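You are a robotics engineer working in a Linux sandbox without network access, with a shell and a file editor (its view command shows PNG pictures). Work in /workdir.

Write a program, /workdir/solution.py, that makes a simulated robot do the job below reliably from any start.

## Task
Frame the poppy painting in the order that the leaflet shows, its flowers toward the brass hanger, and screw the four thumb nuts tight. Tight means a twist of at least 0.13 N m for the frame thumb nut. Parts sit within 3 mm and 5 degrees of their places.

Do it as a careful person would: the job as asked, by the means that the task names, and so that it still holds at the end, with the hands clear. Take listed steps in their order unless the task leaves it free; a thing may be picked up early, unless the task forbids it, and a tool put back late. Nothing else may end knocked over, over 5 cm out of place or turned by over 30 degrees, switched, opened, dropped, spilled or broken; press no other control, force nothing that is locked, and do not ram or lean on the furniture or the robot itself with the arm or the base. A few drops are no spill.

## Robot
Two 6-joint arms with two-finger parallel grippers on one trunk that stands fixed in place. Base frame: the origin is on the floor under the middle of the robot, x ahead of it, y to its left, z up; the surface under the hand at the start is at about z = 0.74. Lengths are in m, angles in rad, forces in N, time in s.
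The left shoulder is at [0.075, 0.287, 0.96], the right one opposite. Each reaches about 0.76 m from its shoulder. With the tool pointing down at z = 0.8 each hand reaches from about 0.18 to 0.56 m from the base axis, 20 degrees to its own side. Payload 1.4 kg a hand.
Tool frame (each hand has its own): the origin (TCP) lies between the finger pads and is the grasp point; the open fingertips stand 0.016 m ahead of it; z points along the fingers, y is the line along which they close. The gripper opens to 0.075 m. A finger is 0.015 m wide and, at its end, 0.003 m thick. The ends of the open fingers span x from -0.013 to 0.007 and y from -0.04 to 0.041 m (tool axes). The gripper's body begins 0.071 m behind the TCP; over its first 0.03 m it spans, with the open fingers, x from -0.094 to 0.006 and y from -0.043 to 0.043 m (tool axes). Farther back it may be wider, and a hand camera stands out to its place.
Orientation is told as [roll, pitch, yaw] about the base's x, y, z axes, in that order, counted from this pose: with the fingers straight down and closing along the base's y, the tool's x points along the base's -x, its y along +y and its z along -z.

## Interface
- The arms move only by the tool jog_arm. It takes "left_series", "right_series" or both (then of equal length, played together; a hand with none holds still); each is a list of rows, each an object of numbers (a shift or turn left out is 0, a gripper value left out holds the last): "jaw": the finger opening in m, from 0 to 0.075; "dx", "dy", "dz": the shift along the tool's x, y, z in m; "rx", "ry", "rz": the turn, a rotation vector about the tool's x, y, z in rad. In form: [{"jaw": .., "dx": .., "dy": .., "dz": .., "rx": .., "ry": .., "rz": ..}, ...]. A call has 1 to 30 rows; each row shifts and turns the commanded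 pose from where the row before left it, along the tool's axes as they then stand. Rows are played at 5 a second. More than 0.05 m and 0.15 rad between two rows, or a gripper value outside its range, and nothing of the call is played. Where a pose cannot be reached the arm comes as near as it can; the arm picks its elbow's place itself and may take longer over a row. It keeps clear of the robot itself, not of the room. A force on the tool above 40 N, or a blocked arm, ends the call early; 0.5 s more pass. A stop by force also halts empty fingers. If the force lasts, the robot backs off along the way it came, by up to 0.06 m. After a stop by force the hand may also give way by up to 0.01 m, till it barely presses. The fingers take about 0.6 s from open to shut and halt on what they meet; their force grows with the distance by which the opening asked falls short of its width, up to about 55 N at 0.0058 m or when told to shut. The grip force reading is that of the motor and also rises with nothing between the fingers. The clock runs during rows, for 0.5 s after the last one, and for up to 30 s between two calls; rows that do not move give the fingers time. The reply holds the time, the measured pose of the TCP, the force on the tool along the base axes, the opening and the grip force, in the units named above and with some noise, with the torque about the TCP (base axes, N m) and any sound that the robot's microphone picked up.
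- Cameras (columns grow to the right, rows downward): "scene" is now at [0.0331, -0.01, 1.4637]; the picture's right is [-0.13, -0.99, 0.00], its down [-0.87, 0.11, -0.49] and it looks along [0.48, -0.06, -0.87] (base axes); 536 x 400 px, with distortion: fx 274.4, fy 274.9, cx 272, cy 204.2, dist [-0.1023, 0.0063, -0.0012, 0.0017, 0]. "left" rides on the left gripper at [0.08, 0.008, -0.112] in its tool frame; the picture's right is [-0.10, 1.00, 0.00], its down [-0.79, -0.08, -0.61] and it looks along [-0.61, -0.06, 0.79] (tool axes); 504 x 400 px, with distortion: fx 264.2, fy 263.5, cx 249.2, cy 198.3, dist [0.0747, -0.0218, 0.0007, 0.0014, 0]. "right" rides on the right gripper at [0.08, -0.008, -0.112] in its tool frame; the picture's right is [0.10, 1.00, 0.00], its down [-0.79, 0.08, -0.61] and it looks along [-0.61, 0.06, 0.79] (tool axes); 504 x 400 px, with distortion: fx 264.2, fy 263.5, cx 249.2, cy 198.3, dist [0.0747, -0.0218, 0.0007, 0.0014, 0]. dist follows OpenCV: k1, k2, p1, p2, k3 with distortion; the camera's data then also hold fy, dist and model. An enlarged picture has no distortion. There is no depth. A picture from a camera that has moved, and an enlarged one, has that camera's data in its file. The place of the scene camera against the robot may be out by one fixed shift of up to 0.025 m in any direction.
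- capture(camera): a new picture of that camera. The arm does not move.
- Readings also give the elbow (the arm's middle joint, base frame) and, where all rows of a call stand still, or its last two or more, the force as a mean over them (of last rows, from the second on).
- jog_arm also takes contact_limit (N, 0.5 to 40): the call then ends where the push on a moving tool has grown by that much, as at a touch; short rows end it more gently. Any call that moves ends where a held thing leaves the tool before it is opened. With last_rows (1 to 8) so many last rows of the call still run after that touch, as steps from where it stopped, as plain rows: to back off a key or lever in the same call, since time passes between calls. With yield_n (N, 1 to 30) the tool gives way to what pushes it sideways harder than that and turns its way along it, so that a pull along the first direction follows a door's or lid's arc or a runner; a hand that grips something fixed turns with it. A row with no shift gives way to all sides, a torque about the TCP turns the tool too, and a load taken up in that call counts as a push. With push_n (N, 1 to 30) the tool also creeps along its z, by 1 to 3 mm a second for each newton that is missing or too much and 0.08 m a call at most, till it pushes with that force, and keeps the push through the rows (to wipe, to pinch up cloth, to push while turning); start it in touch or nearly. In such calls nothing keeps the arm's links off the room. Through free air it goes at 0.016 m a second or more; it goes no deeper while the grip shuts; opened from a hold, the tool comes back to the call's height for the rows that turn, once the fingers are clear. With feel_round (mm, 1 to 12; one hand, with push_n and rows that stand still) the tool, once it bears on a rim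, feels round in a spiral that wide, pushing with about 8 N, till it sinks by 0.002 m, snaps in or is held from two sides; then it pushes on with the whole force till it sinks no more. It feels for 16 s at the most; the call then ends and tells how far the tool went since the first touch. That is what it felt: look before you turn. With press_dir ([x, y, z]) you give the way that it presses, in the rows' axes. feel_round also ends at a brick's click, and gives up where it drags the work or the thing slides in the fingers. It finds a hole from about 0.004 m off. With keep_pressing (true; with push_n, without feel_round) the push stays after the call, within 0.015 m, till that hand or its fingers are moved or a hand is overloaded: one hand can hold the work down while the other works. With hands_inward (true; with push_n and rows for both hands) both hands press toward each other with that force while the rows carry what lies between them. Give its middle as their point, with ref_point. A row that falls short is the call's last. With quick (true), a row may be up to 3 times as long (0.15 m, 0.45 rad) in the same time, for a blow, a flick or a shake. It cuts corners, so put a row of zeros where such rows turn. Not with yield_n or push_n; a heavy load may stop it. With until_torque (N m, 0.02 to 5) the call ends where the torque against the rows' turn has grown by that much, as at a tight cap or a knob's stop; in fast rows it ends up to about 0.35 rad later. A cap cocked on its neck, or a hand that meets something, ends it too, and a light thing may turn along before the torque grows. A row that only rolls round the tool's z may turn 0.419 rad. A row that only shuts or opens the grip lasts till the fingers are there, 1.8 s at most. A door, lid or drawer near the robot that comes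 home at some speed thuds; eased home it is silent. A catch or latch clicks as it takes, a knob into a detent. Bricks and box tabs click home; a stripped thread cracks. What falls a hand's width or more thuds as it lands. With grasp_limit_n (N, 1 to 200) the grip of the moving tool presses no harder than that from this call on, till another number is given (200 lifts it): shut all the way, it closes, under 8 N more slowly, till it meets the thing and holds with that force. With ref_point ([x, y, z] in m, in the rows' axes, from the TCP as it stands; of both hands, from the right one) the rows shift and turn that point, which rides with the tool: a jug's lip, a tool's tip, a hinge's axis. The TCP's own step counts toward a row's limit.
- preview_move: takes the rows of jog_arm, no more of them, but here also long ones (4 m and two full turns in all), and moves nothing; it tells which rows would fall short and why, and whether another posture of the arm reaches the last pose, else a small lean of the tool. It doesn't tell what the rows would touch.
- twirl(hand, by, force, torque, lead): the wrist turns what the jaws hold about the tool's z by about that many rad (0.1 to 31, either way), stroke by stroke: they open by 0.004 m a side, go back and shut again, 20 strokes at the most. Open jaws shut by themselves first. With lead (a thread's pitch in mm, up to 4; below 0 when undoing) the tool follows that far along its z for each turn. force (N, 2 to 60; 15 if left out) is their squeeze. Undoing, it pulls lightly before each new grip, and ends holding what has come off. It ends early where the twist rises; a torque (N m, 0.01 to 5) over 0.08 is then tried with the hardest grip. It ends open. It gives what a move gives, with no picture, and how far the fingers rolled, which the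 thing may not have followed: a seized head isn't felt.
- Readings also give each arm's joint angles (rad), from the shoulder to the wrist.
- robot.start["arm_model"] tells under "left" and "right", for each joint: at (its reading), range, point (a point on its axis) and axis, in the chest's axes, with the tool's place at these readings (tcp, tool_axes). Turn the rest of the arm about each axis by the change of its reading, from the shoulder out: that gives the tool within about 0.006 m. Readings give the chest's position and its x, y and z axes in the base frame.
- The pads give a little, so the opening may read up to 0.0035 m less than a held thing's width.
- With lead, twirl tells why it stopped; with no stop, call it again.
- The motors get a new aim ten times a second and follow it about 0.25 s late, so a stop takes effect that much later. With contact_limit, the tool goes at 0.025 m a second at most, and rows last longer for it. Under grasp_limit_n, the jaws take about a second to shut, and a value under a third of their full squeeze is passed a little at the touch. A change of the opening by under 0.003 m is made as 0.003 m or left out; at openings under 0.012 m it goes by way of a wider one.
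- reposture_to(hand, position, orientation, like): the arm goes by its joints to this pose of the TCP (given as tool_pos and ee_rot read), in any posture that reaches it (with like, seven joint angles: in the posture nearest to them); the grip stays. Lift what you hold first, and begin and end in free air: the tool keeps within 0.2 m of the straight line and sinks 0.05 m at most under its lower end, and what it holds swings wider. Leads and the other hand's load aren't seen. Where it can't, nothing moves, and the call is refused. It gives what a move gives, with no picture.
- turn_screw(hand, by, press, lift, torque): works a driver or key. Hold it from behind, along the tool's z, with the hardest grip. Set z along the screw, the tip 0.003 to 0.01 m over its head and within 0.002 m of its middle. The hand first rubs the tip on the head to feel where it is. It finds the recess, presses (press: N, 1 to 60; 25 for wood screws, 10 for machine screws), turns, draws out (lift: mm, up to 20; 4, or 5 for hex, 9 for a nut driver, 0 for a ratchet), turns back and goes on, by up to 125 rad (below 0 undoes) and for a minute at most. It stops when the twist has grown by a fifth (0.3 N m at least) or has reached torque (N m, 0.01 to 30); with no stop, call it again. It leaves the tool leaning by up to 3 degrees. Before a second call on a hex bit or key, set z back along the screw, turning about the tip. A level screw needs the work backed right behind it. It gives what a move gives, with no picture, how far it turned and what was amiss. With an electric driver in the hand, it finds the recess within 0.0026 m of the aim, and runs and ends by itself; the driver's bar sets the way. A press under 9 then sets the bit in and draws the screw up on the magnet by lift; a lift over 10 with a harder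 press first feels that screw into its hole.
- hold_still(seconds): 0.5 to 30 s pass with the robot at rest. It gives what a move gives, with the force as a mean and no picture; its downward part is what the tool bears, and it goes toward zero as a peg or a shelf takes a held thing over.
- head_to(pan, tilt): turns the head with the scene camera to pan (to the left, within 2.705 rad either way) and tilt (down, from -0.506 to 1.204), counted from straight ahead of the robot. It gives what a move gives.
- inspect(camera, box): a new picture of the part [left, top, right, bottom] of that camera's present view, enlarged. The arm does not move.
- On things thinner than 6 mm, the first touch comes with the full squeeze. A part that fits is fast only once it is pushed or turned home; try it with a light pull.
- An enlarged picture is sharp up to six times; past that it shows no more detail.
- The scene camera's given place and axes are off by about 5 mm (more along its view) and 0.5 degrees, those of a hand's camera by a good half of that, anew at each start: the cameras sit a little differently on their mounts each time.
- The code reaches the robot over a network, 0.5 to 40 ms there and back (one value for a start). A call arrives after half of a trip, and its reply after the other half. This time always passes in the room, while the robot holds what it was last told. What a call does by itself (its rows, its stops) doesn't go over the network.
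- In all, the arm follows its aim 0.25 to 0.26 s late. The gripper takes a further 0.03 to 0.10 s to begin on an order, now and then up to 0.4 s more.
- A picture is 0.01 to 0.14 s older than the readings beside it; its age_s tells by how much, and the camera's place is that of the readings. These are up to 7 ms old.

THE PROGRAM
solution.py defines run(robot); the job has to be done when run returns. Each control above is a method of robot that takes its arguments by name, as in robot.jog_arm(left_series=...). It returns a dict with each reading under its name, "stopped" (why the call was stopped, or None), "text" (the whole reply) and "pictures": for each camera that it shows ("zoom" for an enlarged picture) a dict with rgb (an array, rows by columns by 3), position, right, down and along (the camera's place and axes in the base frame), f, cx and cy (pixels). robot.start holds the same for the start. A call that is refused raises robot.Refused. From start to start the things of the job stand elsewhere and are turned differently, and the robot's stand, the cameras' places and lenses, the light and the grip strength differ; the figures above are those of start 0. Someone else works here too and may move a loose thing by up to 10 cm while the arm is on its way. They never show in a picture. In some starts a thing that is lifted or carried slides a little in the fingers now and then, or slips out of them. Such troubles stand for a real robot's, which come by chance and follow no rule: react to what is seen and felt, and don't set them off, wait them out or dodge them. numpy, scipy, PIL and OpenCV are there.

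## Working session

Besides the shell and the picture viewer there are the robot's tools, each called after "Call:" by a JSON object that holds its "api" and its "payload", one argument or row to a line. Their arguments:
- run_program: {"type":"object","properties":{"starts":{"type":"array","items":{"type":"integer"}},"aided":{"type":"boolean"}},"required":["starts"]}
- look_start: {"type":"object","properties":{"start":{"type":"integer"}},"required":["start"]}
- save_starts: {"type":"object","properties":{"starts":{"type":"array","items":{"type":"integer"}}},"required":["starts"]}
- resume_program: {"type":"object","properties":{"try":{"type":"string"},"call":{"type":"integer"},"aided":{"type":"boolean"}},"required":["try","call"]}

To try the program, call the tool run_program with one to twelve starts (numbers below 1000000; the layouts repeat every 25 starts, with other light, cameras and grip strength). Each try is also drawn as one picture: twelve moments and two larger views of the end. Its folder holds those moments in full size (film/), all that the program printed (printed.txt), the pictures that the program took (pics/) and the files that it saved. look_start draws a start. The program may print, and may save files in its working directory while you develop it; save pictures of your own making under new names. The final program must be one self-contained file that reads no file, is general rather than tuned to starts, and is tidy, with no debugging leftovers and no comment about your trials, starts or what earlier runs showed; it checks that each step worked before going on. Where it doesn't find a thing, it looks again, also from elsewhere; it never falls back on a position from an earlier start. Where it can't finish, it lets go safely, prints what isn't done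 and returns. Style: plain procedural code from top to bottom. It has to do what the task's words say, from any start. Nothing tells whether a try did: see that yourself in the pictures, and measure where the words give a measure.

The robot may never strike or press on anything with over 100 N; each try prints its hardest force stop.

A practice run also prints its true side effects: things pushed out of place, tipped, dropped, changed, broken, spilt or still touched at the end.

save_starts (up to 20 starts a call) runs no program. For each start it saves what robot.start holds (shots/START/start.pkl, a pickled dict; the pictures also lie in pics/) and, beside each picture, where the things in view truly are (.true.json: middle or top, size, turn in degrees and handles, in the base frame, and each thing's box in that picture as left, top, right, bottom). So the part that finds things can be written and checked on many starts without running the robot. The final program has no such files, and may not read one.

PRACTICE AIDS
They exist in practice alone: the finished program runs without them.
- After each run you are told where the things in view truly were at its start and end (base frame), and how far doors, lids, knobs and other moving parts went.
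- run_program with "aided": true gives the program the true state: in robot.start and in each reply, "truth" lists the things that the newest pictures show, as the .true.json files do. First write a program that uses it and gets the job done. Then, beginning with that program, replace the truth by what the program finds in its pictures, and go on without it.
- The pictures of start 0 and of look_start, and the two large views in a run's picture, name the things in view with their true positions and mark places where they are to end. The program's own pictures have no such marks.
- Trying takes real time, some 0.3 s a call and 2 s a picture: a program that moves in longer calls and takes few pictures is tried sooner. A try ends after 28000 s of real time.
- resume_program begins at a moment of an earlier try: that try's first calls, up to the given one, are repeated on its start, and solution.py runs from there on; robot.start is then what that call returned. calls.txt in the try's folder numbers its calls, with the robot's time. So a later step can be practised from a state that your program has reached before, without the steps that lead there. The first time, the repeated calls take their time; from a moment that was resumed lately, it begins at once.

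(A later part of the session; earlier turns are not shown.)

```bash
cd /workdir && awk 'length>128 {print FILENAME": "FNR": "length": "$0}' solution.py; awk 'length>120' solution.py | wc -l; cat dev/plan.py dev/find.py
```

```text
solution.py: 1429: 147:         lead = np.subtract(*[np.average(y, weights=w + 1e-6) for w in (ramp(r - g, 0.2, 0.5), ramp(g - (r + b) / 2, 0.03, 0.1) * (g > r))]) / 0.008
solution.py: 1511: 132:             best = fit_part(name, flat(*on_ray(best.T[:3, 3], z), yaw_of(best.T)), [view], [0.002, 0.002, 0, 0, 0, 0.02], (5, 3, 2))
solution.py: 1571: 129:         [*(SQUARE[k, :2] * [STUD_X, STUD_Y]), NUT_R, FRAME_TOP + COLLAR_H, FRAME_TOP + NUT_H, PAINT['brass']] for k in W.turned])
solution.py: 2062: 130:           0: [(-0.2, 0.8), (0.1, 0.88), (0.7, -0.2), (0.4, -0.45), (0.9, 0.0), (-0.45, 0.5), (0.2, -0.5), (0.1, 0.1), (0.5, 0.5)]}
solution.py: 2091: 140:         k = (np.minimum(score, 0.7) - 0.1 * np.abs(HEADINGS - (0, 0, 1.3, -1.3, 2)[W.attempt]) - 10 * askew - 30 * np.abs(offsets)).argmax()
solution.py: 2228: 134:     score = ease(hand, [(shifted(low, up * UP + aside), NUT_JAW, things) for up in (0.005, 0.045) for aside in (0, besides[:, None])])
32

# ---------------------------------------------------------------- what the hands can reach

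TIP = 0.0168
FINGER = np.array([[-0.046, -0.093, 0.025], [-0.033, -0.053, 0.019], [-0.0135, -0.033, 0.011], [0.005, -0.016, 0.006],
                   [TIP, -0.005, 0.0035]])
LAYERS = ['painting', 'red', 'cream', 'gilt', 'pane', 'frame']
SEAT = {'painting': 0.008, 'red': 0.011, 'cream': 0.014, 'gilt': 0.017, 'pane': 0.020, 'frame': WALL_H}
OVERLAP, PINCH_JAW = 0.012, 0.026
DIPS, TILTS = np.radians([28, 33, 38, 44, 50]), np.radians([14, 18, 22, 27, 33])
DIP_COSTS = np.array([0, 0.03, 0.07, 0.3, 0.8])
RELEASES = np.array(list(itertools.product(DIPS[2:], (0.008, 0.013))))
STAND = dict(part('box', pose()), blocks=np.array([block(-0.3, 0.158, -0.43, 0.43, 0.7, 0.9, 'unsure')] + [
    block(-0.3, 0.135, s * 0.24, s * 0.36, 0.9, 1.05, 'unsure') for s in (1, -1)]))


def hand_points(jaw):
    """Points on the surface of the fingers, the gripper's body, its camera and the wrist, in tool axes."""
    points = []
    for z in np.r_[np.arange(TIP, -0.01, -0.005), -0.016, -0.024, -0.033, -0.046]:
        back, thick = (np.interp(z, FINGER[:, 0], FINGER[:, k]) for k in (1, 2))
        points += itertools.product(np.linspace(back, 0.006, 2 + int(-back / 0.012)),
                                    [s * (jaw / 2 + y) for s in (1, -1) for y in (0, thick)], [z])
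    half = max(0.045, 0.032 + jaw / 2)
    points += itertools.product(np.linspace(-0.094, 0.008, 6), np.linspace(-half, half, 3), (-0.055, -0.072, -0.09))
    points += itertools.product((0.066, 0.094), (-0.022, 0, 0.022), (-0.104, -0.132))
    points += [(-0.044 + 0.033 * np.cos(a), 0.033 * np.sin(a), z) for a in np.arange(8) * np.pi / 4
               for z in (-0.12, -0.15, -0.18, -0.21)]
    return np.array(points)


def solids(thing):
    """Low and high corners of boxes that enclose a part."""
    if thing['kind'] == 'pane':
        return np.array([[-SHEET_X, -SHEET_Y, 0, SHEET_X, SHEET_Y, THICK['pane']]])
    rods = [[x - r, y - r, z0, x + r, y + r, z1 + 0.002] for x, y, r, z0, z1, _ in thing['rods']]
    return np.array(list(thing['blocks'][:, :6]) + rods)


def distance(X, things, far=0.02):
    """How far points are from the nearest of the things, up to a limit."""
    flat_X = X.reshape(-1, 3)
    d = np.full(len(flat_X), far)
    for thing in things:
        boxes = solids(thing)
        low, high = boxes[:, :3].min(0), boxes[:, 3:].max(0)
        corners = apply(thing['T'], list(itertools.product(*zip(low, high))))
        near = np.nonzero(flat_X[:, 2] < corners[:, 2].max() + far)[0]
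        near = near[((flat_X[near, :2] > corners.min(0)[:2] - far) & (flat_X[near, :2] < corners.max(0)[:2] + far)).all(1)]
        P = apply(inv(thing['T']), flat_X[near])
        for b in boxes:
            outside = np.maximum(b[:3] - P, P - b[3:])
            d[near] = np.minimum(d[near], norm(np.maximum(outside, 0), axis=1) + np.minimum(outside.max(1), 0))
    return d.reshape(X.shape[:-1])


def clearance(poses, jaw, things):
    """The room round the hand at each pose. The farther a point is from the fingertips, the more it needs."""
    points = hand_points(jaw)
    X = apply_each(poses, points)
    above_table = np.where(points[:, 2] > 0.004, 0.002, 0) + X[..., 2] - TABLE
    return (np.minimum(distance(X, things), above_table) - 0.025 * (TIP - points[:, 2])).min(-1)


def ease(hand, stages):
    """How well candidates can be carried out, from 1 (easily) down to 0 and below (not at all).

    Each stage holds the candidates' tool poses, the jaws' opening and the things to keep clear of.
    """
    score = np.ones(np.broadcast_shapes(*[poses.shape[:-2] for poses, _, _ in stages]))
    model, readings = W.arms[hand].model, []
    for poses, _, _ in stages:
        q, margin = inverse(hand, inv(base_error(hand, model)) @ poses)
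        q = np.broadcast_to(q - model[:6], score.shape + (6,))
        margin = np.minimum(margin, np.minimum(q - LIMITS[:, 0], LIMITS[:, 1] - q).min(-1))
        score = np.minimum(score, (margin - 0.06) / 0.25)
        readings.append(q)
    for q, (poses, jaw, things) in zip(readings, stages):
        poses = np.broadcast_to(poses, score.shape + (4, 4))
        near = (score > 0) & (poses[..., 0, 3] < 0.4)
        room = distance(apply_each(forward(hand, q[near]), hand_points(jaw)), [STAND], 0.03).min(-1)
        score[near] = np.minimum(score[near], (room - 0.003) / 0.027)
        if things is not None:
            score[score > 0] = np.minimum(score[score > 0], clearance(poses[score > 0], jaw, things) / 0.002)
    return score


def edge_frame(side, half_x=SHEET_X, half_y=SHEET_Y):
    """The middle of one of a part's four lower edges, with x pointing inward."""
    return pose(R=rz(side * np.pi / 2)) @ pose([-(half_x, half_y)[side % 2], 0, 0])


def half_length(side):
    return (SHEET_X, SHEET_Y)[side % 2]


def border_grips(kind):
    """Ways to take a part by its border from above: tool poses in the part's axes, with width and awkwardness."""
    grips = []
    size, spots, low = (FRAME_X, FRAME_Y), (0.0, -0.007, 0.007), 0.002
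    if kind == 'back':
        widths, spots, low = (WALL_W, WALL_W), (-0.036, 0.036), 0.011
    elif kind == 'frame':
        widths, spots = (FRAME_X - WINDOW_X, FRAME_Y - WINDOW_Y), (0.0, -0.025, 0.025)
    else:
        widths, size, low = BORDER[kind], (SHEET_X, SHEET_Y), -0.0025
    for side, way, lean, spot in itertools.product(range(4), (1, -1), np.radians([-20, -5, 10, 20, 30, 38, 45]), spots):
        R, width = tool_axes(way * np.pi / 2, lean), widths[side % 2]
        tips = np.array([[x, 0, TIP] for x in (-0.005, 0.006)]) @ R.T
        G = pose([width / 2, spot - tips[:, 1].mean(), low - tips[:, 2].min()], R)
        grips.append(SimpleNamespace(T=edge_frame(side, *size) @ G, side=side, width=width,
                                     cost=0.3 * abs(lean - 0.2) + 3 * abs(spot) + 0.03 * (side % 2 == 0)))
    return grips


def tipped(side, tilt, roll=0.0):
    """A sheet raised at one side, and rolled, about a corner of its opposite edge."""
    corner = edge_frame(side) @ pose([2 * half_length(side), -np.sign(roll) * half_length(side + 1), 0])
    return corner @ pose(R=spin(0, roll) @ spin(1, tilt)) @ inv(corner)


def under_edge(grip, dip, jaw, tilt=0.0):
    """An open pinch, turned down by dip, whose lower finger bears the edge of a sheet that is tipped by tilt."""
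    edge = edge_frame(grip.side)
    raised = (tipped(grip.side, tilt) @ edge)[:3, 3] - edge[:3, 3]
    return shifted(edge @ pose(R=spin(1, dip)) @ pose([0, 0, max(jaw / 2 - grip.G[2, 3], 0)]) @ grip.G, raised)


def scoop(grip, dip, back=0.0):
    """The open pinch with its lower fingertip just over the table, under the edge of a sheet on its rest."""
    T = under_edge(grip, dip, PINCH_JAW)
    low = apply(T, hand_points(PINCH_JAW)[:8])[:, 2].min()
    return shifted(T, UP * min(0.0015 - REST_H - low, 0) - back * edge_frame(grip.side)[:3, 0])


def letting_go(kind, side, high):
    """The tilt at which a sheet's edge, and the fingertip under it, is so high over the wall."""
    return np.arcsin((WALL_H + high - SEAT[kind]) / (2 * half_length(side)))


@functools.lru_cache
def pinch_grips(kind):
    """Ways to take a sheet by its faces. G is the tool's pose in the axes of the edge that is held.

    With each go the poses, in the sheet's axes, to scoop it up, to carry it tipped and to let go of it.
    """
    grips = []
    for side, top, slant, spot in itertools.product(range(4), (1, -1), np.arange(-4, 5) * 0.2, np.arange(-2, 3) * 0.0125):
        R = rz(slant) @ np.array([[0, 0, 1], [top, 0, 0], [0, top, 0]])
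        G = pose([OVERLAP, spot, THICK[kind] / 2] - TIP * R[:, 2], R)
        grip = SimpleNamespace(T=edge_frame(side) @ G, G=G, side=side, cost=0.4 * abs(slant) + 8 * abs(spot))
        grip.scoops = [scoop(grip, dip) for dip in DIPS]
        grip.carries = [tipped(side, tilt) @ grip.T for tilt in TILTS]
        grip.releases = [under_edge(grip, dip, 0.02, letting_go(kind, side, high)) for dip, high in RELEASES]
        grips.append(grip)
    return grips


def best_of(score, choices, cost):
    best = (score - cost).argmax(1)
    return score[np.arange(len(score)), best], choices[best]


def pinch_picks(hand, grips, T, things):
    """For each grip, the ease of picking a sheet up, the dip to scoop with and the tilt to close at."""
    low, high = T @ np.array([g.scoops for g in grips]), T @ np.array([g.carries for g in grips])
    out = shifted(low, -0.018 * (T @ np.array([edge_frame(g.side) for g in grips]))[:, None, :3, 0])
    a, dips = best_of(ease(hand, [(low, PINCH_JAW, things), (out, PINCH_JAW, things), (shifted(out, 0.04 * UP), 0, None)]),
                      DIPS, DIP_COSTS)
    b, tilts = best_of(ease(hand, [(high, 0.006, things), (shifted(high, 0.04 * UP), 0, None)]), TILTS, 0.4 * TILTS)
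    return np.minimum(a, b), dips, tilts


def pinch_places(hand, grips, seat, things):
    """For each grip, the ease of laying a sheet in, the tilt to come in at, and the dip and height to let go with."""
    low, high = seat @ np.array([g.releases for g in grips]), seat @ np.array([g.carries for g in grips])
    a, ends = best_of(ease(hand, [(low, 0.02, things), (low @ pose([0, 0, -0.025]), 0, None)]), RELEASES,
                      0.4 * np.abs(RELEASES[:, 0] - 0.78) + 40 * RELEASES[:, 1])
    b, tilts = best_of(ease(hand, [(shifted(high, -0.003 * UP), 0.013, things), (shifted(high, 0.04 * UP), 0, None)]),
                       TILTS, 0.4 * TILTS)
    return np.minimum(a, b), tilts, *ends.T


def border_places(hand, grips, T, things):
    """For each grip, the ease of having the open fingers round the border of a part at a pose."""
    score = np.zeros(len(grips))
    for width in {g.width for g in grips}:
        some = np.array([g.width == width for g in grips])
        G = T @ np.array([g.T for g in grips])[some]
        score[some] = ease(hand, [(G, width + 0.009, things), (shifted(G, 0.05 * UP), 0, None)])
    return (score,)


def border_picks(hand, grips, T, things):
    """The same for picking up, where the fingertips may also come to stand on what the part lies on."""
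    free, standing = (border_places(hand, grips, shifted(T, up * UP), things)[0] for up in (0, 0.004))
    return (np.maximum(free, 0.5 * standing),)


def pushes(side, spot, start):
    """Shut fingers in a gap of the wall, start outside the pocket: tool poses in the back's axes, and their awkwardness."""
    z = np.arange(TIP, -0.006, -0.001)
    back, thick = (np.interp(z, FINGER[:, 0], FINGER[:, k]) for k in (1, 2))
    tips = np.vstack([np.column_stack([x + 0 * z, s * thick, z]) for x in (back, 0.006) for s in (1, -1)])
    poses, costs = [], []
    for heading, lean in itertools.product(np.arange(24) * np.pi / 12, (0.0, 0.2, 0.4, 0.6, 0.75)):
        R = tool_axes(heading, lean)
        X = tips @ R.T
        height = X[:, 2] - X[:, 2].min()
        lead = X[height < 0.006][X[height < 0.006, 0].argmax()]
        poses.append(pose([-start - lead[0], spot - X[height < 0.006, 1].mean(), WALL_H - 0.004 - X[:, 2].min()], R))
        costs.append(100 * (lead[0] - X[height < 0.002, 0].max()) + 0.2 * abs(lean - 0.3))
    return edge_frame(side) @ np.array(poses), np.array(costs)

# ---------------------------------------------------------------- finding the parts on the table

CELL, MAP_LEVEL = 0.002, TABLE + REST_H + 0.003
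GRID = np.stack(np.meshgrid(np.arange(0.13, 0.9, CELL), np.arange(-0.66, 0.62, CELL), indexing='ij'), -1)


def from_above(views, z):
    """The table seen from above at a height: the log of each cell's colour over the bare table's."""
    X = np.dstack([GRID, np.full(GRID.shape[:2], z)])
    image, best = np.zeros(X.shape, np.float32), np.zeros(X.shape[:2])
    for view in views:
        uv, size = project(view, X), np.array(view['rgb'].shape[1::-1])
        merit = view['f'][0] * np.clip(np.minimum(uv, size - 1 - uv).min(-1), 0, 30)
        colour = np.log(sample(cv2.GaussianBlur(view['rgb'], (0, 0), 0.6), uv) + 4)
        both = (merit > 0) & (best > 0) & (image[..., 1] > 4.2)
        if both.any():
            colour += np.median((image - colour)[both], 0)
        image, best = np.where((merit > best)[..., None], colour, image), np.maximum(best, merit)
    x, y = GRID[..., 0] - 0.5, GRID[..., 1]
    waves = np.stack([1 + 0 * x, x, y, x * x, x * y, y * y], -1)
    middle = (np.abs(x) < 0.25) & (np.abs(y) < 0.42)
    table = np.median(image[middle], 0)
    for limit in (0.25, 0.16, 0.12):
        change = image - table
        bare = (np.abs(change.mean(-1)) < limit) & (np.ptp(change, axis=-1) < limit) & (np.abs(y) < 0.55) & (x < 0.35)
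        table = waves @ np.linalg.lstsq(waves[bare][::7], image[bare][::7], rcond=None)[0]
    return (image - table).astype(np.float32)


def evidence(image):
    """How much each cell looks like each material, from 0 to 1."""
    r, g, b = np.moveaxis(image, -1, 0)
    green = g - r - cv2.medianBlur(g - r, 5)
    return {'red': ramp(r - g, 0.55, 0.85), 'yellow': ramp(g - b, 0.45, 0.8), 'blue': ramp(b - r, 0.8, 1.2),
            'white': ramp(b, -0.05, 0.15) * ramp(b - r, 0.05, 0.14),
            'walnut': ramp(-g, 0.45, 0.75) * ramp(r - g, 0.05, 0.2) * ramp(g - r, -0.8, -0.6),
            'green': ramp(green, 0.02, 0.1) * ramp(g - r, 0.02, 0.1)}


def cells_in(T, cells=GRID):
    """The sizes of the x and the y of cells, in a part's axes."""
    return np.moveaxis(np.abs((cells - T[:2, 3]) @ T[:2, :2]), -1, 0)


def pattern(kind, yaw):
    """Weights that sum a part's material where it should be, less where it should not."""
    half = int((0.03 if kind == 'nut' else 0.135) / CELL)
    x, y = cells_in(pose(R=rz(yaw)), (np.stack(np.mgrid[-half:half + 1, -half:half + 1], -1)) * CELL)
    large = kind in ('frame', 'back')
    depth = np.minimum((FRAME_X if large else SHEET_X) - x, (FRAME_Y if large else SHEET_Y) - y)
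    width = {'frame': 0.028, 'back': WALL_W, 'pane': 0.003, 'painting': 0.02}.get(kind) or BORDER.get(kind, [1])[0]
    if kind == 'nut':
        depth = NUT_R - np.hypot(x, y)
    on = (depth > -0.001) & (depth < width)
    outside, inside = (depth < -0.004) & (depth > -0.012), (depth > width + 0.004) & (depth < width + 0.018)
    if kind == 'back':
        gaps = (x < GAP_X) | (y < GAP_Y)
        on, inside = on & ~gaps, (depth > 0) & ((x < GAP_X - 0.005) | (y < GAP_Y - 0.005)) & (depth < width)
    if kind == 'painting':
        on, inside = depth > 0, inside & False
    return (on / on.sum() - 0.7 * outside / outside.sum() - 0.7 * inside / max(inside.sum(), 1)).astype(np.float32)


def covered(T, half_x, half_y):
    x, y = cells_in(T)
    return (x < half_x) & (y < half_y)


MATERIAL = {'frame': 'walnut', 'back': 'walnut', 'red': 'red', 'gilt': 'yellow', 'cream': 'white', 'painting': 'white',
            'pane': 'green', 'nut': 'yellow'}


def spot(kind, maps, z, allowed=True):
    """The pose at which a part's pattern fits best, and how well, from 0 to 1."""
    best = (0.0, pose())
    for yaw in [0.0] if kind == 'nut' else np.radians(np.arange(0, 180, 2 if kind == 'pane' else 4)):
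        score = cv2.filter2D(maps[MATERIAL[kind]], -1, pattern(kind, yaw), borderType=cv2.BORDER_CONSTANT) * allowed
        k = np.unravel_index(score.argmax(), score.shape)
        if score[k] > best[0]:
            best = (score[k], flat(*GRID[k], z, yaw))
    return best


def upright(kind, T, maps, image):
    """The pose turned so that its y points to the hanger or the flowers, and how clearly that shows."""
    if kind == 'back':
        tabs = [maps['yellow'][covered(T @ pose([0, s * (FRAME_Y + 0.014), 0]), 0.014, 0.014)].mean() for s in (1, -1)]
        lead = (tabs[0] - tabs[1]) / 0.15
        if kind in W.parts:
            lead += 0.6 * np.sign(W.parts[kind]['T'][:3, 0] @ T[:3, 0])
    else:
        inside = covered(T, SHEET_X - 0.008, SHEET_Y - 0.008)
        r, g, b = (image[inside] - np.median(image[inside], 0)).T
        y = (GRID[inside] - T[:2, 3]) @ T[:2, 1]
        lead = np.subtract(*[np.average(y, weights=w + 1e-6) for w in (ramp(r - g, 0.2, 0.5), ramp(g - (r + b) / 2, 0.03, 0.1) * (g > r))]) / 0.008
    return T @ flat(0, 0, 0, np.pi * (lead < 0)), abs(lead)


def footprint(name, margin):
    low, high = corners_of(name)[[0, -1]]
    return covered(W.parts[name]['T'] @ pose((low + high) / 2), *(high - low)[:2] / 2 + margin)


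def find_room(maps, free):
    """What the arms keep clear of: the side wall, the leaflet and other people's things."""
    widest = max(apply(W.parts[n]['T'], corners_of(n))[:, 1].max() for n in W.parts)
    room = W.room[:2]
    if not room:
        paper = cv2.morphologyEx(((maps['white'] > 0.5) & free).astype(np.uint8), cv2.MORPH_CLOSE, np.ones((9, 9)))
        paper = cv2.morphologyEx(paper, cv2.MORPH_OPEN, np.ones((7, 45)))
        foot = np.where(paper * (GRID[..., 0] > 0.5) * (np.abs(GRID[..., 1]) < 0.42), GRID[..., 0], 0.9).min(0)
        x, y = foot.min(), GRID[0, foot < foot.min() + 0.04, 1]
        room = [box(pose(), -0.3, 1, max(0.43, widest + 0.02), 1, 0.7, 1.5),
                box(pose([x - 0.003, 0, TABLE], ry(0.45)), 0, 0.1, y.min() - 0.01, y.max() + 0.01, 0, 0.3)]
    free &= (GRID[..., 0] < room[1]['T'][0, 3]) | (GRID[..., 1] < room[1]['blocks'][0, 1])
    bright = cv2.dilate(((maps['red'] + maps['blue'] > 0.5) & free).astype(np.uint8), np.ones((3, 3)))
    count, labels = cv2.connectedComponents(bright)
    for k in range(1, count):
        middle, size, angle = cv2.minAreaRect(GRID[labels == k].astype(np.float32))
        if min(size) > 0.018:
            a, b = np.array(size) / 2 + 0.02 * np.eye(2)[np.argmax(size)]
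            room.append(box(flat(*middle, TABLE, np.radians(angle)), -a, a, -b, b, 0, 0.022))
    return room


def views_of(name, T, views):
    """The enlarged views that show most of a part at a pose."""
    X = apply(T, corners_of(name))
    shown = np.array([in_view(view, project(view, X), 4).mean() for view in views])
    return [views[k] for k in np.argsort(-shown)[:1 if shown.max() == 1 else 3] if shown[k] > 0] or views


def on_ray(points, z):
    """Where the scene camera's rays through points are at a height."""
    eye = W.scene['T'][:3, 3]
    return eye + (points - eye) * (z - eye[2]) / (points[..., 2:] - eye[2])


def level_scene(views):
    """Correct the scene camera's height and tilt until the parts, by their apparent sizes, lie on the table."""
    middle, rows, heights = np.array([0.45, 0.0, TABLE]), list(np.diag([0.1, 0.25, 0.25])), [0.0] * 3
    for name in ['back'] + LAYERS:
        thing = W.parts[name]
        motion, share, _, _ = align(views_of(name, thing['T'], views), [thing], scenery([name]), thing['T'][:3, 3],
                                    [0.02, 0.02, 0.02, 1e-5, 1e-5, 0.04], (10, 6, 3, 2))
        place = (motion @ thing['T'])[:3, 3]
        rows.append(share * np.r_[1, place[:2] - middle[:2]])
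        heights.append(share * (place[2] - thing['T'][2, 3]))
    up, slope_x, slope_y = np.linalg.lstsq(np.array(rows), heights, rcond=None)[0]
    trail('level', np.array(heights[3:]) * 1000, np.array([up, slope_x, slope_y]) * 1000)
    before, after = W.scene['T'], inv(about(middle, turn([slope_y, -slope_x, 0]), up * UP)) @ W.scene['T']
    for thing in scenery():
        uv = project(dict(W.scene, T=before), thing['T'][:3, 3])
        thing['T'] = pose(on_level(dict(W.scene, T=after), uv, thing['T'][2, 3]), thing['T'][:3, :3])
    for view in views + [W.scene]:
        view['T'] = after
    W.scene_fix = W.scene_fix @ inv(before) @ after


def find_fallen(name, maps):
    """Place a layer that has left its rest. It may lie tilted, on whatever is there. Returns whether it shows."""
    last, material = W.parts[name]['T'], MATERIAL[name]
    middle, spots = np.r_[last[:2, 3], 0], []
    for tilt in lattice((0.17, 0.17), (0.17, 0.17), (0, 1)):
        plane = about(middle, turn(tilt), MAP_LEVEL * UP)
        cells = (on_ray(apply(plane, np.dstack([GRID, 0 * GRID[..., 0]])), MAP_LEVEL)[..., :2] - GRID[0, 0]) / CELL
        score, T = spot(name, {material: sample(maps[material], cells[..., ::-1])}, 0, norm(GRID - middle[:2], axis=-1) < 0.15)
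        T = plane @ T @ flat(0, 0, 0, np.pi * (T[:3, 0] @ last[:3, 0] < 0))
        spots.append((score, pose(on_ray(T[:3, 3], TABLE + 0.028), T[:3, :3])))
    spots.sort(key=lambda found: -found[0])
    view = enlarge('scene', apply(spots[0][1], corners_of(name)), 0.2)
    fits = [fit_part(name, last, [view], [0.002, 0.002, 0.001, 0.02, 0.02, 0.02], (6, 4, 3, 2))]
    for _, T in spots[:5]:
        fits.append(fit_part(name, T, [view], [0.02, 0.02, 0.02, 0.1, 0.1, 0.06], (16, 11, 7, 4, 3, 2)))
    trail('FALLEN', name, [round(float(s[0]), 2) for s in spots], [round(float(f.share), 2) for f in fits])
    best = max(fits, key=lambda fit: support(fit) * (1.1 if fit is fits[0] else 1))
    for z in (TABLE, TABLE + REST_H):
        if abs(best.T[2, 3] - z) < 0.0045 and best.T[2, 2] > 0.999:
            best = fit_part(name, flat(*on_ray(best.T[:3, 3], z), yaw_of(best.T)), [view], [0.002, 0.002, 0, 0, 0, 0.02], (5, 3, 2))
    trail('fallen at', best.T[:3, 3] * 1000, np.degrees(yaw_of(best.T)), np.degrees(np.arccos(min(best.T[2, 2], 1))))
    true_pose(name)
    return accept(name, best, [view])


def find_rest(name, views):
    """Keep track of an empty rest, which may have been pushed aside."""
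    def fit(shifts, turns, blur):
        T = seek(name, views[0], W.parts[name]['T'], [shifts] * 2 + [(0, 1)] * 3 + [turns], blur)
        return fit_part(name, T, views, [0.002, 0.002, 0, 0, 0, 0.03], (4, 3, 2))

    near = fit((0.02, 0.002), (0.25, 0.04), 2)
    far = fit((0.075, 0.003), (0.84, 0.07), 3) if support(near) < 25 else near
    accept(name, far if support(far) > 1.5 * support(near) else near, views)


def find_parts(views):
    """Place the back and the layers that are still to be laid. Returns the names of those that did not show."""
    image, spots, missing = from_above([W.scene] + views, MAP_LEVEL), {}, []
    maps, free = evidence(image), GRID[..., 0] < 0.78
    names = [n for n in ('frame', 'back', 'red', 'gilt', 'cream', 'painting', 'pane') if n == 'back' or n not in W.touched]
    for name in names:
        score, T = spot('frame' if 'frame' in W.laid else name, maps, TABLE + REST_H * (name in THICK), free)
        if 'frame' in W.laid:
            T[:2, 3] = on_ray(np.r_[T[:2, 3], MAP_LEVEL], TABLE + FRAME_TOP - 0.004)[:2]
        if name in ('back', 'painting'):
            T, lead = upright(name, T, maps, image)
            score *= lead > 0.5
        trail('spot', name, T[:2, 3] * 1000, np.degrees(yaw_of(T)), score=score)
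        if score > (0.2 if name == 'pane' else 0.45):
            spots[name] = T
            W.parts.setdefault(name, part(name, T))
            free &= ~covered(T, *corners_of(name)[0, :2] * -1 + 0.03)
    if not set(names) <= set(W.parts):
        return [name for name in names if name not in spots]
    if 'pane rest' not in W.parts:
        level_scene(views)
        level_scene(views)
    for name in names:
        fits = [fit_part(name, T, views_of(name, T, views), [0.004, 0.004, 0, 0, 0, 0.03], (8, 5, 3, 2))
                for T in [W.parts[name]['T']] + ([spots[name]] if name in spots else [])]
        best = max(fits, key=lambda fit: fit.share)
        if not accept(name, best, views_of(name, best.T, views)):
            missing.append(name)
        if name in THICK:
            W.parts[name + ' rest'] = part('rest', shifted(W.parts[name]['T'], -REST_H * UP))
    for name in [name for name in THICK if name in W.laid]:
        find_rest(name + ' rest', views_of(name + ' rest', W.parts[name + ' rest']['T'], views))
    return missing + [n for n in LAYERS if n in W.touched and n not in W.laid + held() and not find_fallen(n, maps)]


def stud(k, height=FRAME_TOP):
    return apply(W.parts['back']['T'], SQUARE[k] * [STUD_X, STUD_Y, 0] + height * UP)


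def loose_nuts():
    return [name for name in W.parts if W.parts[name]['kind'] == 'nut' and name not in held()]


def note_nuts():
    """The nuts that are on their threads count as a part of the back."""
    W.parts['back']['rods'] = np.vstack([shape_of('back')[1]] + [
        [*(SQUARE[k, :2] * [STUD_X, STUD_Y]), NUT_R, FRAME_TOP + COLLAR_H, FRAME_TOP + NUT_H, PAINT['brass']] for k in W.turned])


def nut_at(foot, reach):
    """The pose of the nut that the scene camera shows near a point: upright, upside down or on its rim. Or None."""
    poses = [pose(foot), pose(foot + NUT_H * UP, ry(np.pi))]
    poses += [pose(foot + NUT_R * UP, rz(k * np.pi / 18) @ ry(np.pi / 2)) @ pose(-NUT_MIDDLE) for k in range(36)]
    view = enlarge('scene', foot)
    T, score = match_nut(view, poses, reach)
    height = next(P[2, 3] for P in poses if np.allclose(P[:3, :3], T[:3, :3]))
    trail('nut at', foot * 1000, (on_ray(T[:3, 3], height) - foot) * 1000, T[:3, 2], np.array([match_nut(view, P, reach)[1] for P in (poses[:1], poses[1:2], poses[2:])]), score=score, views=[view], things=([part('nut', T)], []))
    return pose(on_ray(T[:3, 3], height), T[:3, :3]) if score > 0.5 else None


def find_nuts(views):
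    """Place the loose nuts, and what else stands about. Returns the names of the nuts that did not show."""
    for name in loose_nuts():
        del W.parts[name]
    for k in [k for k in W.turned if k not in W.tight and nut_at(stud(k, FRAME_TOP + 0.003), 0.005) is None]:
        del W.turned[k]
        note_nuts()
    middle, B, eye = 0.009, W.parts['back']['T'], W.scene['T'][:3, 3]
    maps = evidence(from_above([W.scene] + views, TABLE + middle))
    free = ~np.any([footprint(n, 0.008) for n in W.parts if W.parts[n]['kind'] != 'rest'], 0)
    W.room = find_room(maps, free)
    ground, names = scenery(held()), [f'nut {k}' for k in range(4) if f'nut {k}' not in held()][len(W.turned):]
    if 'frame' in W.laid:
        free |= footprint('back', 0.008)
        ground.append(box(B, -SHEET_X, SHEET_X, -SHEET_Y, SHEET_Y, 0, SEAT['pane'] + THICK['pane']))
        brass = [stud(k) for k in W.turned] + [place_of(n) for n in held()] + [apply(B, [0, FRAME_Y + 0.012, -middle])]
        for foot in brass:
            free &= norm(GRID - on_ray(foot + middle * UP, TABLE + middle)[:2], axis=-1) > 0.018
    for _ in range(12):
        score, T = spot('nut', maps, TABLE + middle, free)
        trail('spot nut', T[:2, 3] * 1000, score=score)
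        if not names or score < 0.1:
            break
        ray = T[:3, 3] - eye
        T = nut_at(eye - middle * UP + ray * trace(ground, eye - middle * UP, ray[None])[0], 0.009)
        free &= norm(GRID - (eye + ray)[:2], axis=-1) > 0.01
        if T is not None:
            free &= norm(GRID - on_ray(apply(T, NUT_MIDDLE), TABLE + middle)[:2], axis=-1) > 0.016
            W.parts[names.pop()] = part('nut', T)
    return names


def survey():
    """Find everything in the scene camera's pictures. If something does not show, look from elsewhere."""
    for aside, pan, tilt in ((0, -0.1, 1.04), (0.12, -0.3, 1.15), (-0.35, 0.1, 0.95), (0, -0.1, 1.04)):
        for hand in SIDE:
            park(hand, aside)
        W.robot.head_to(pan=pan, tilt=tilt)
        W.scene = view_of(W.robot.capture(camera='scene')['pictures']['scene'])
        W.scene['T'] = W.scene['T'] @ W.scene_fix
        views = [enlarge('scene', [x, y, TABLE + 0.01] + SQUARE * [0.18, 0.19, 0])
                 for x in (0.34, 0.66) for y in (0.29, -0.08, -0.45)]
        missing = find_parts(views)
        unknown = [name for name in missing if name not in W.parts]
        missing += [] if unknown else find_nuts(views)
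        trail('SURVEY', missing, views=[W.scene], things=(scenery(), []))
        if not missing:
            break
    if unknown:
        raise Setback('cannot find the ' + ', the '.join(unknown))
```

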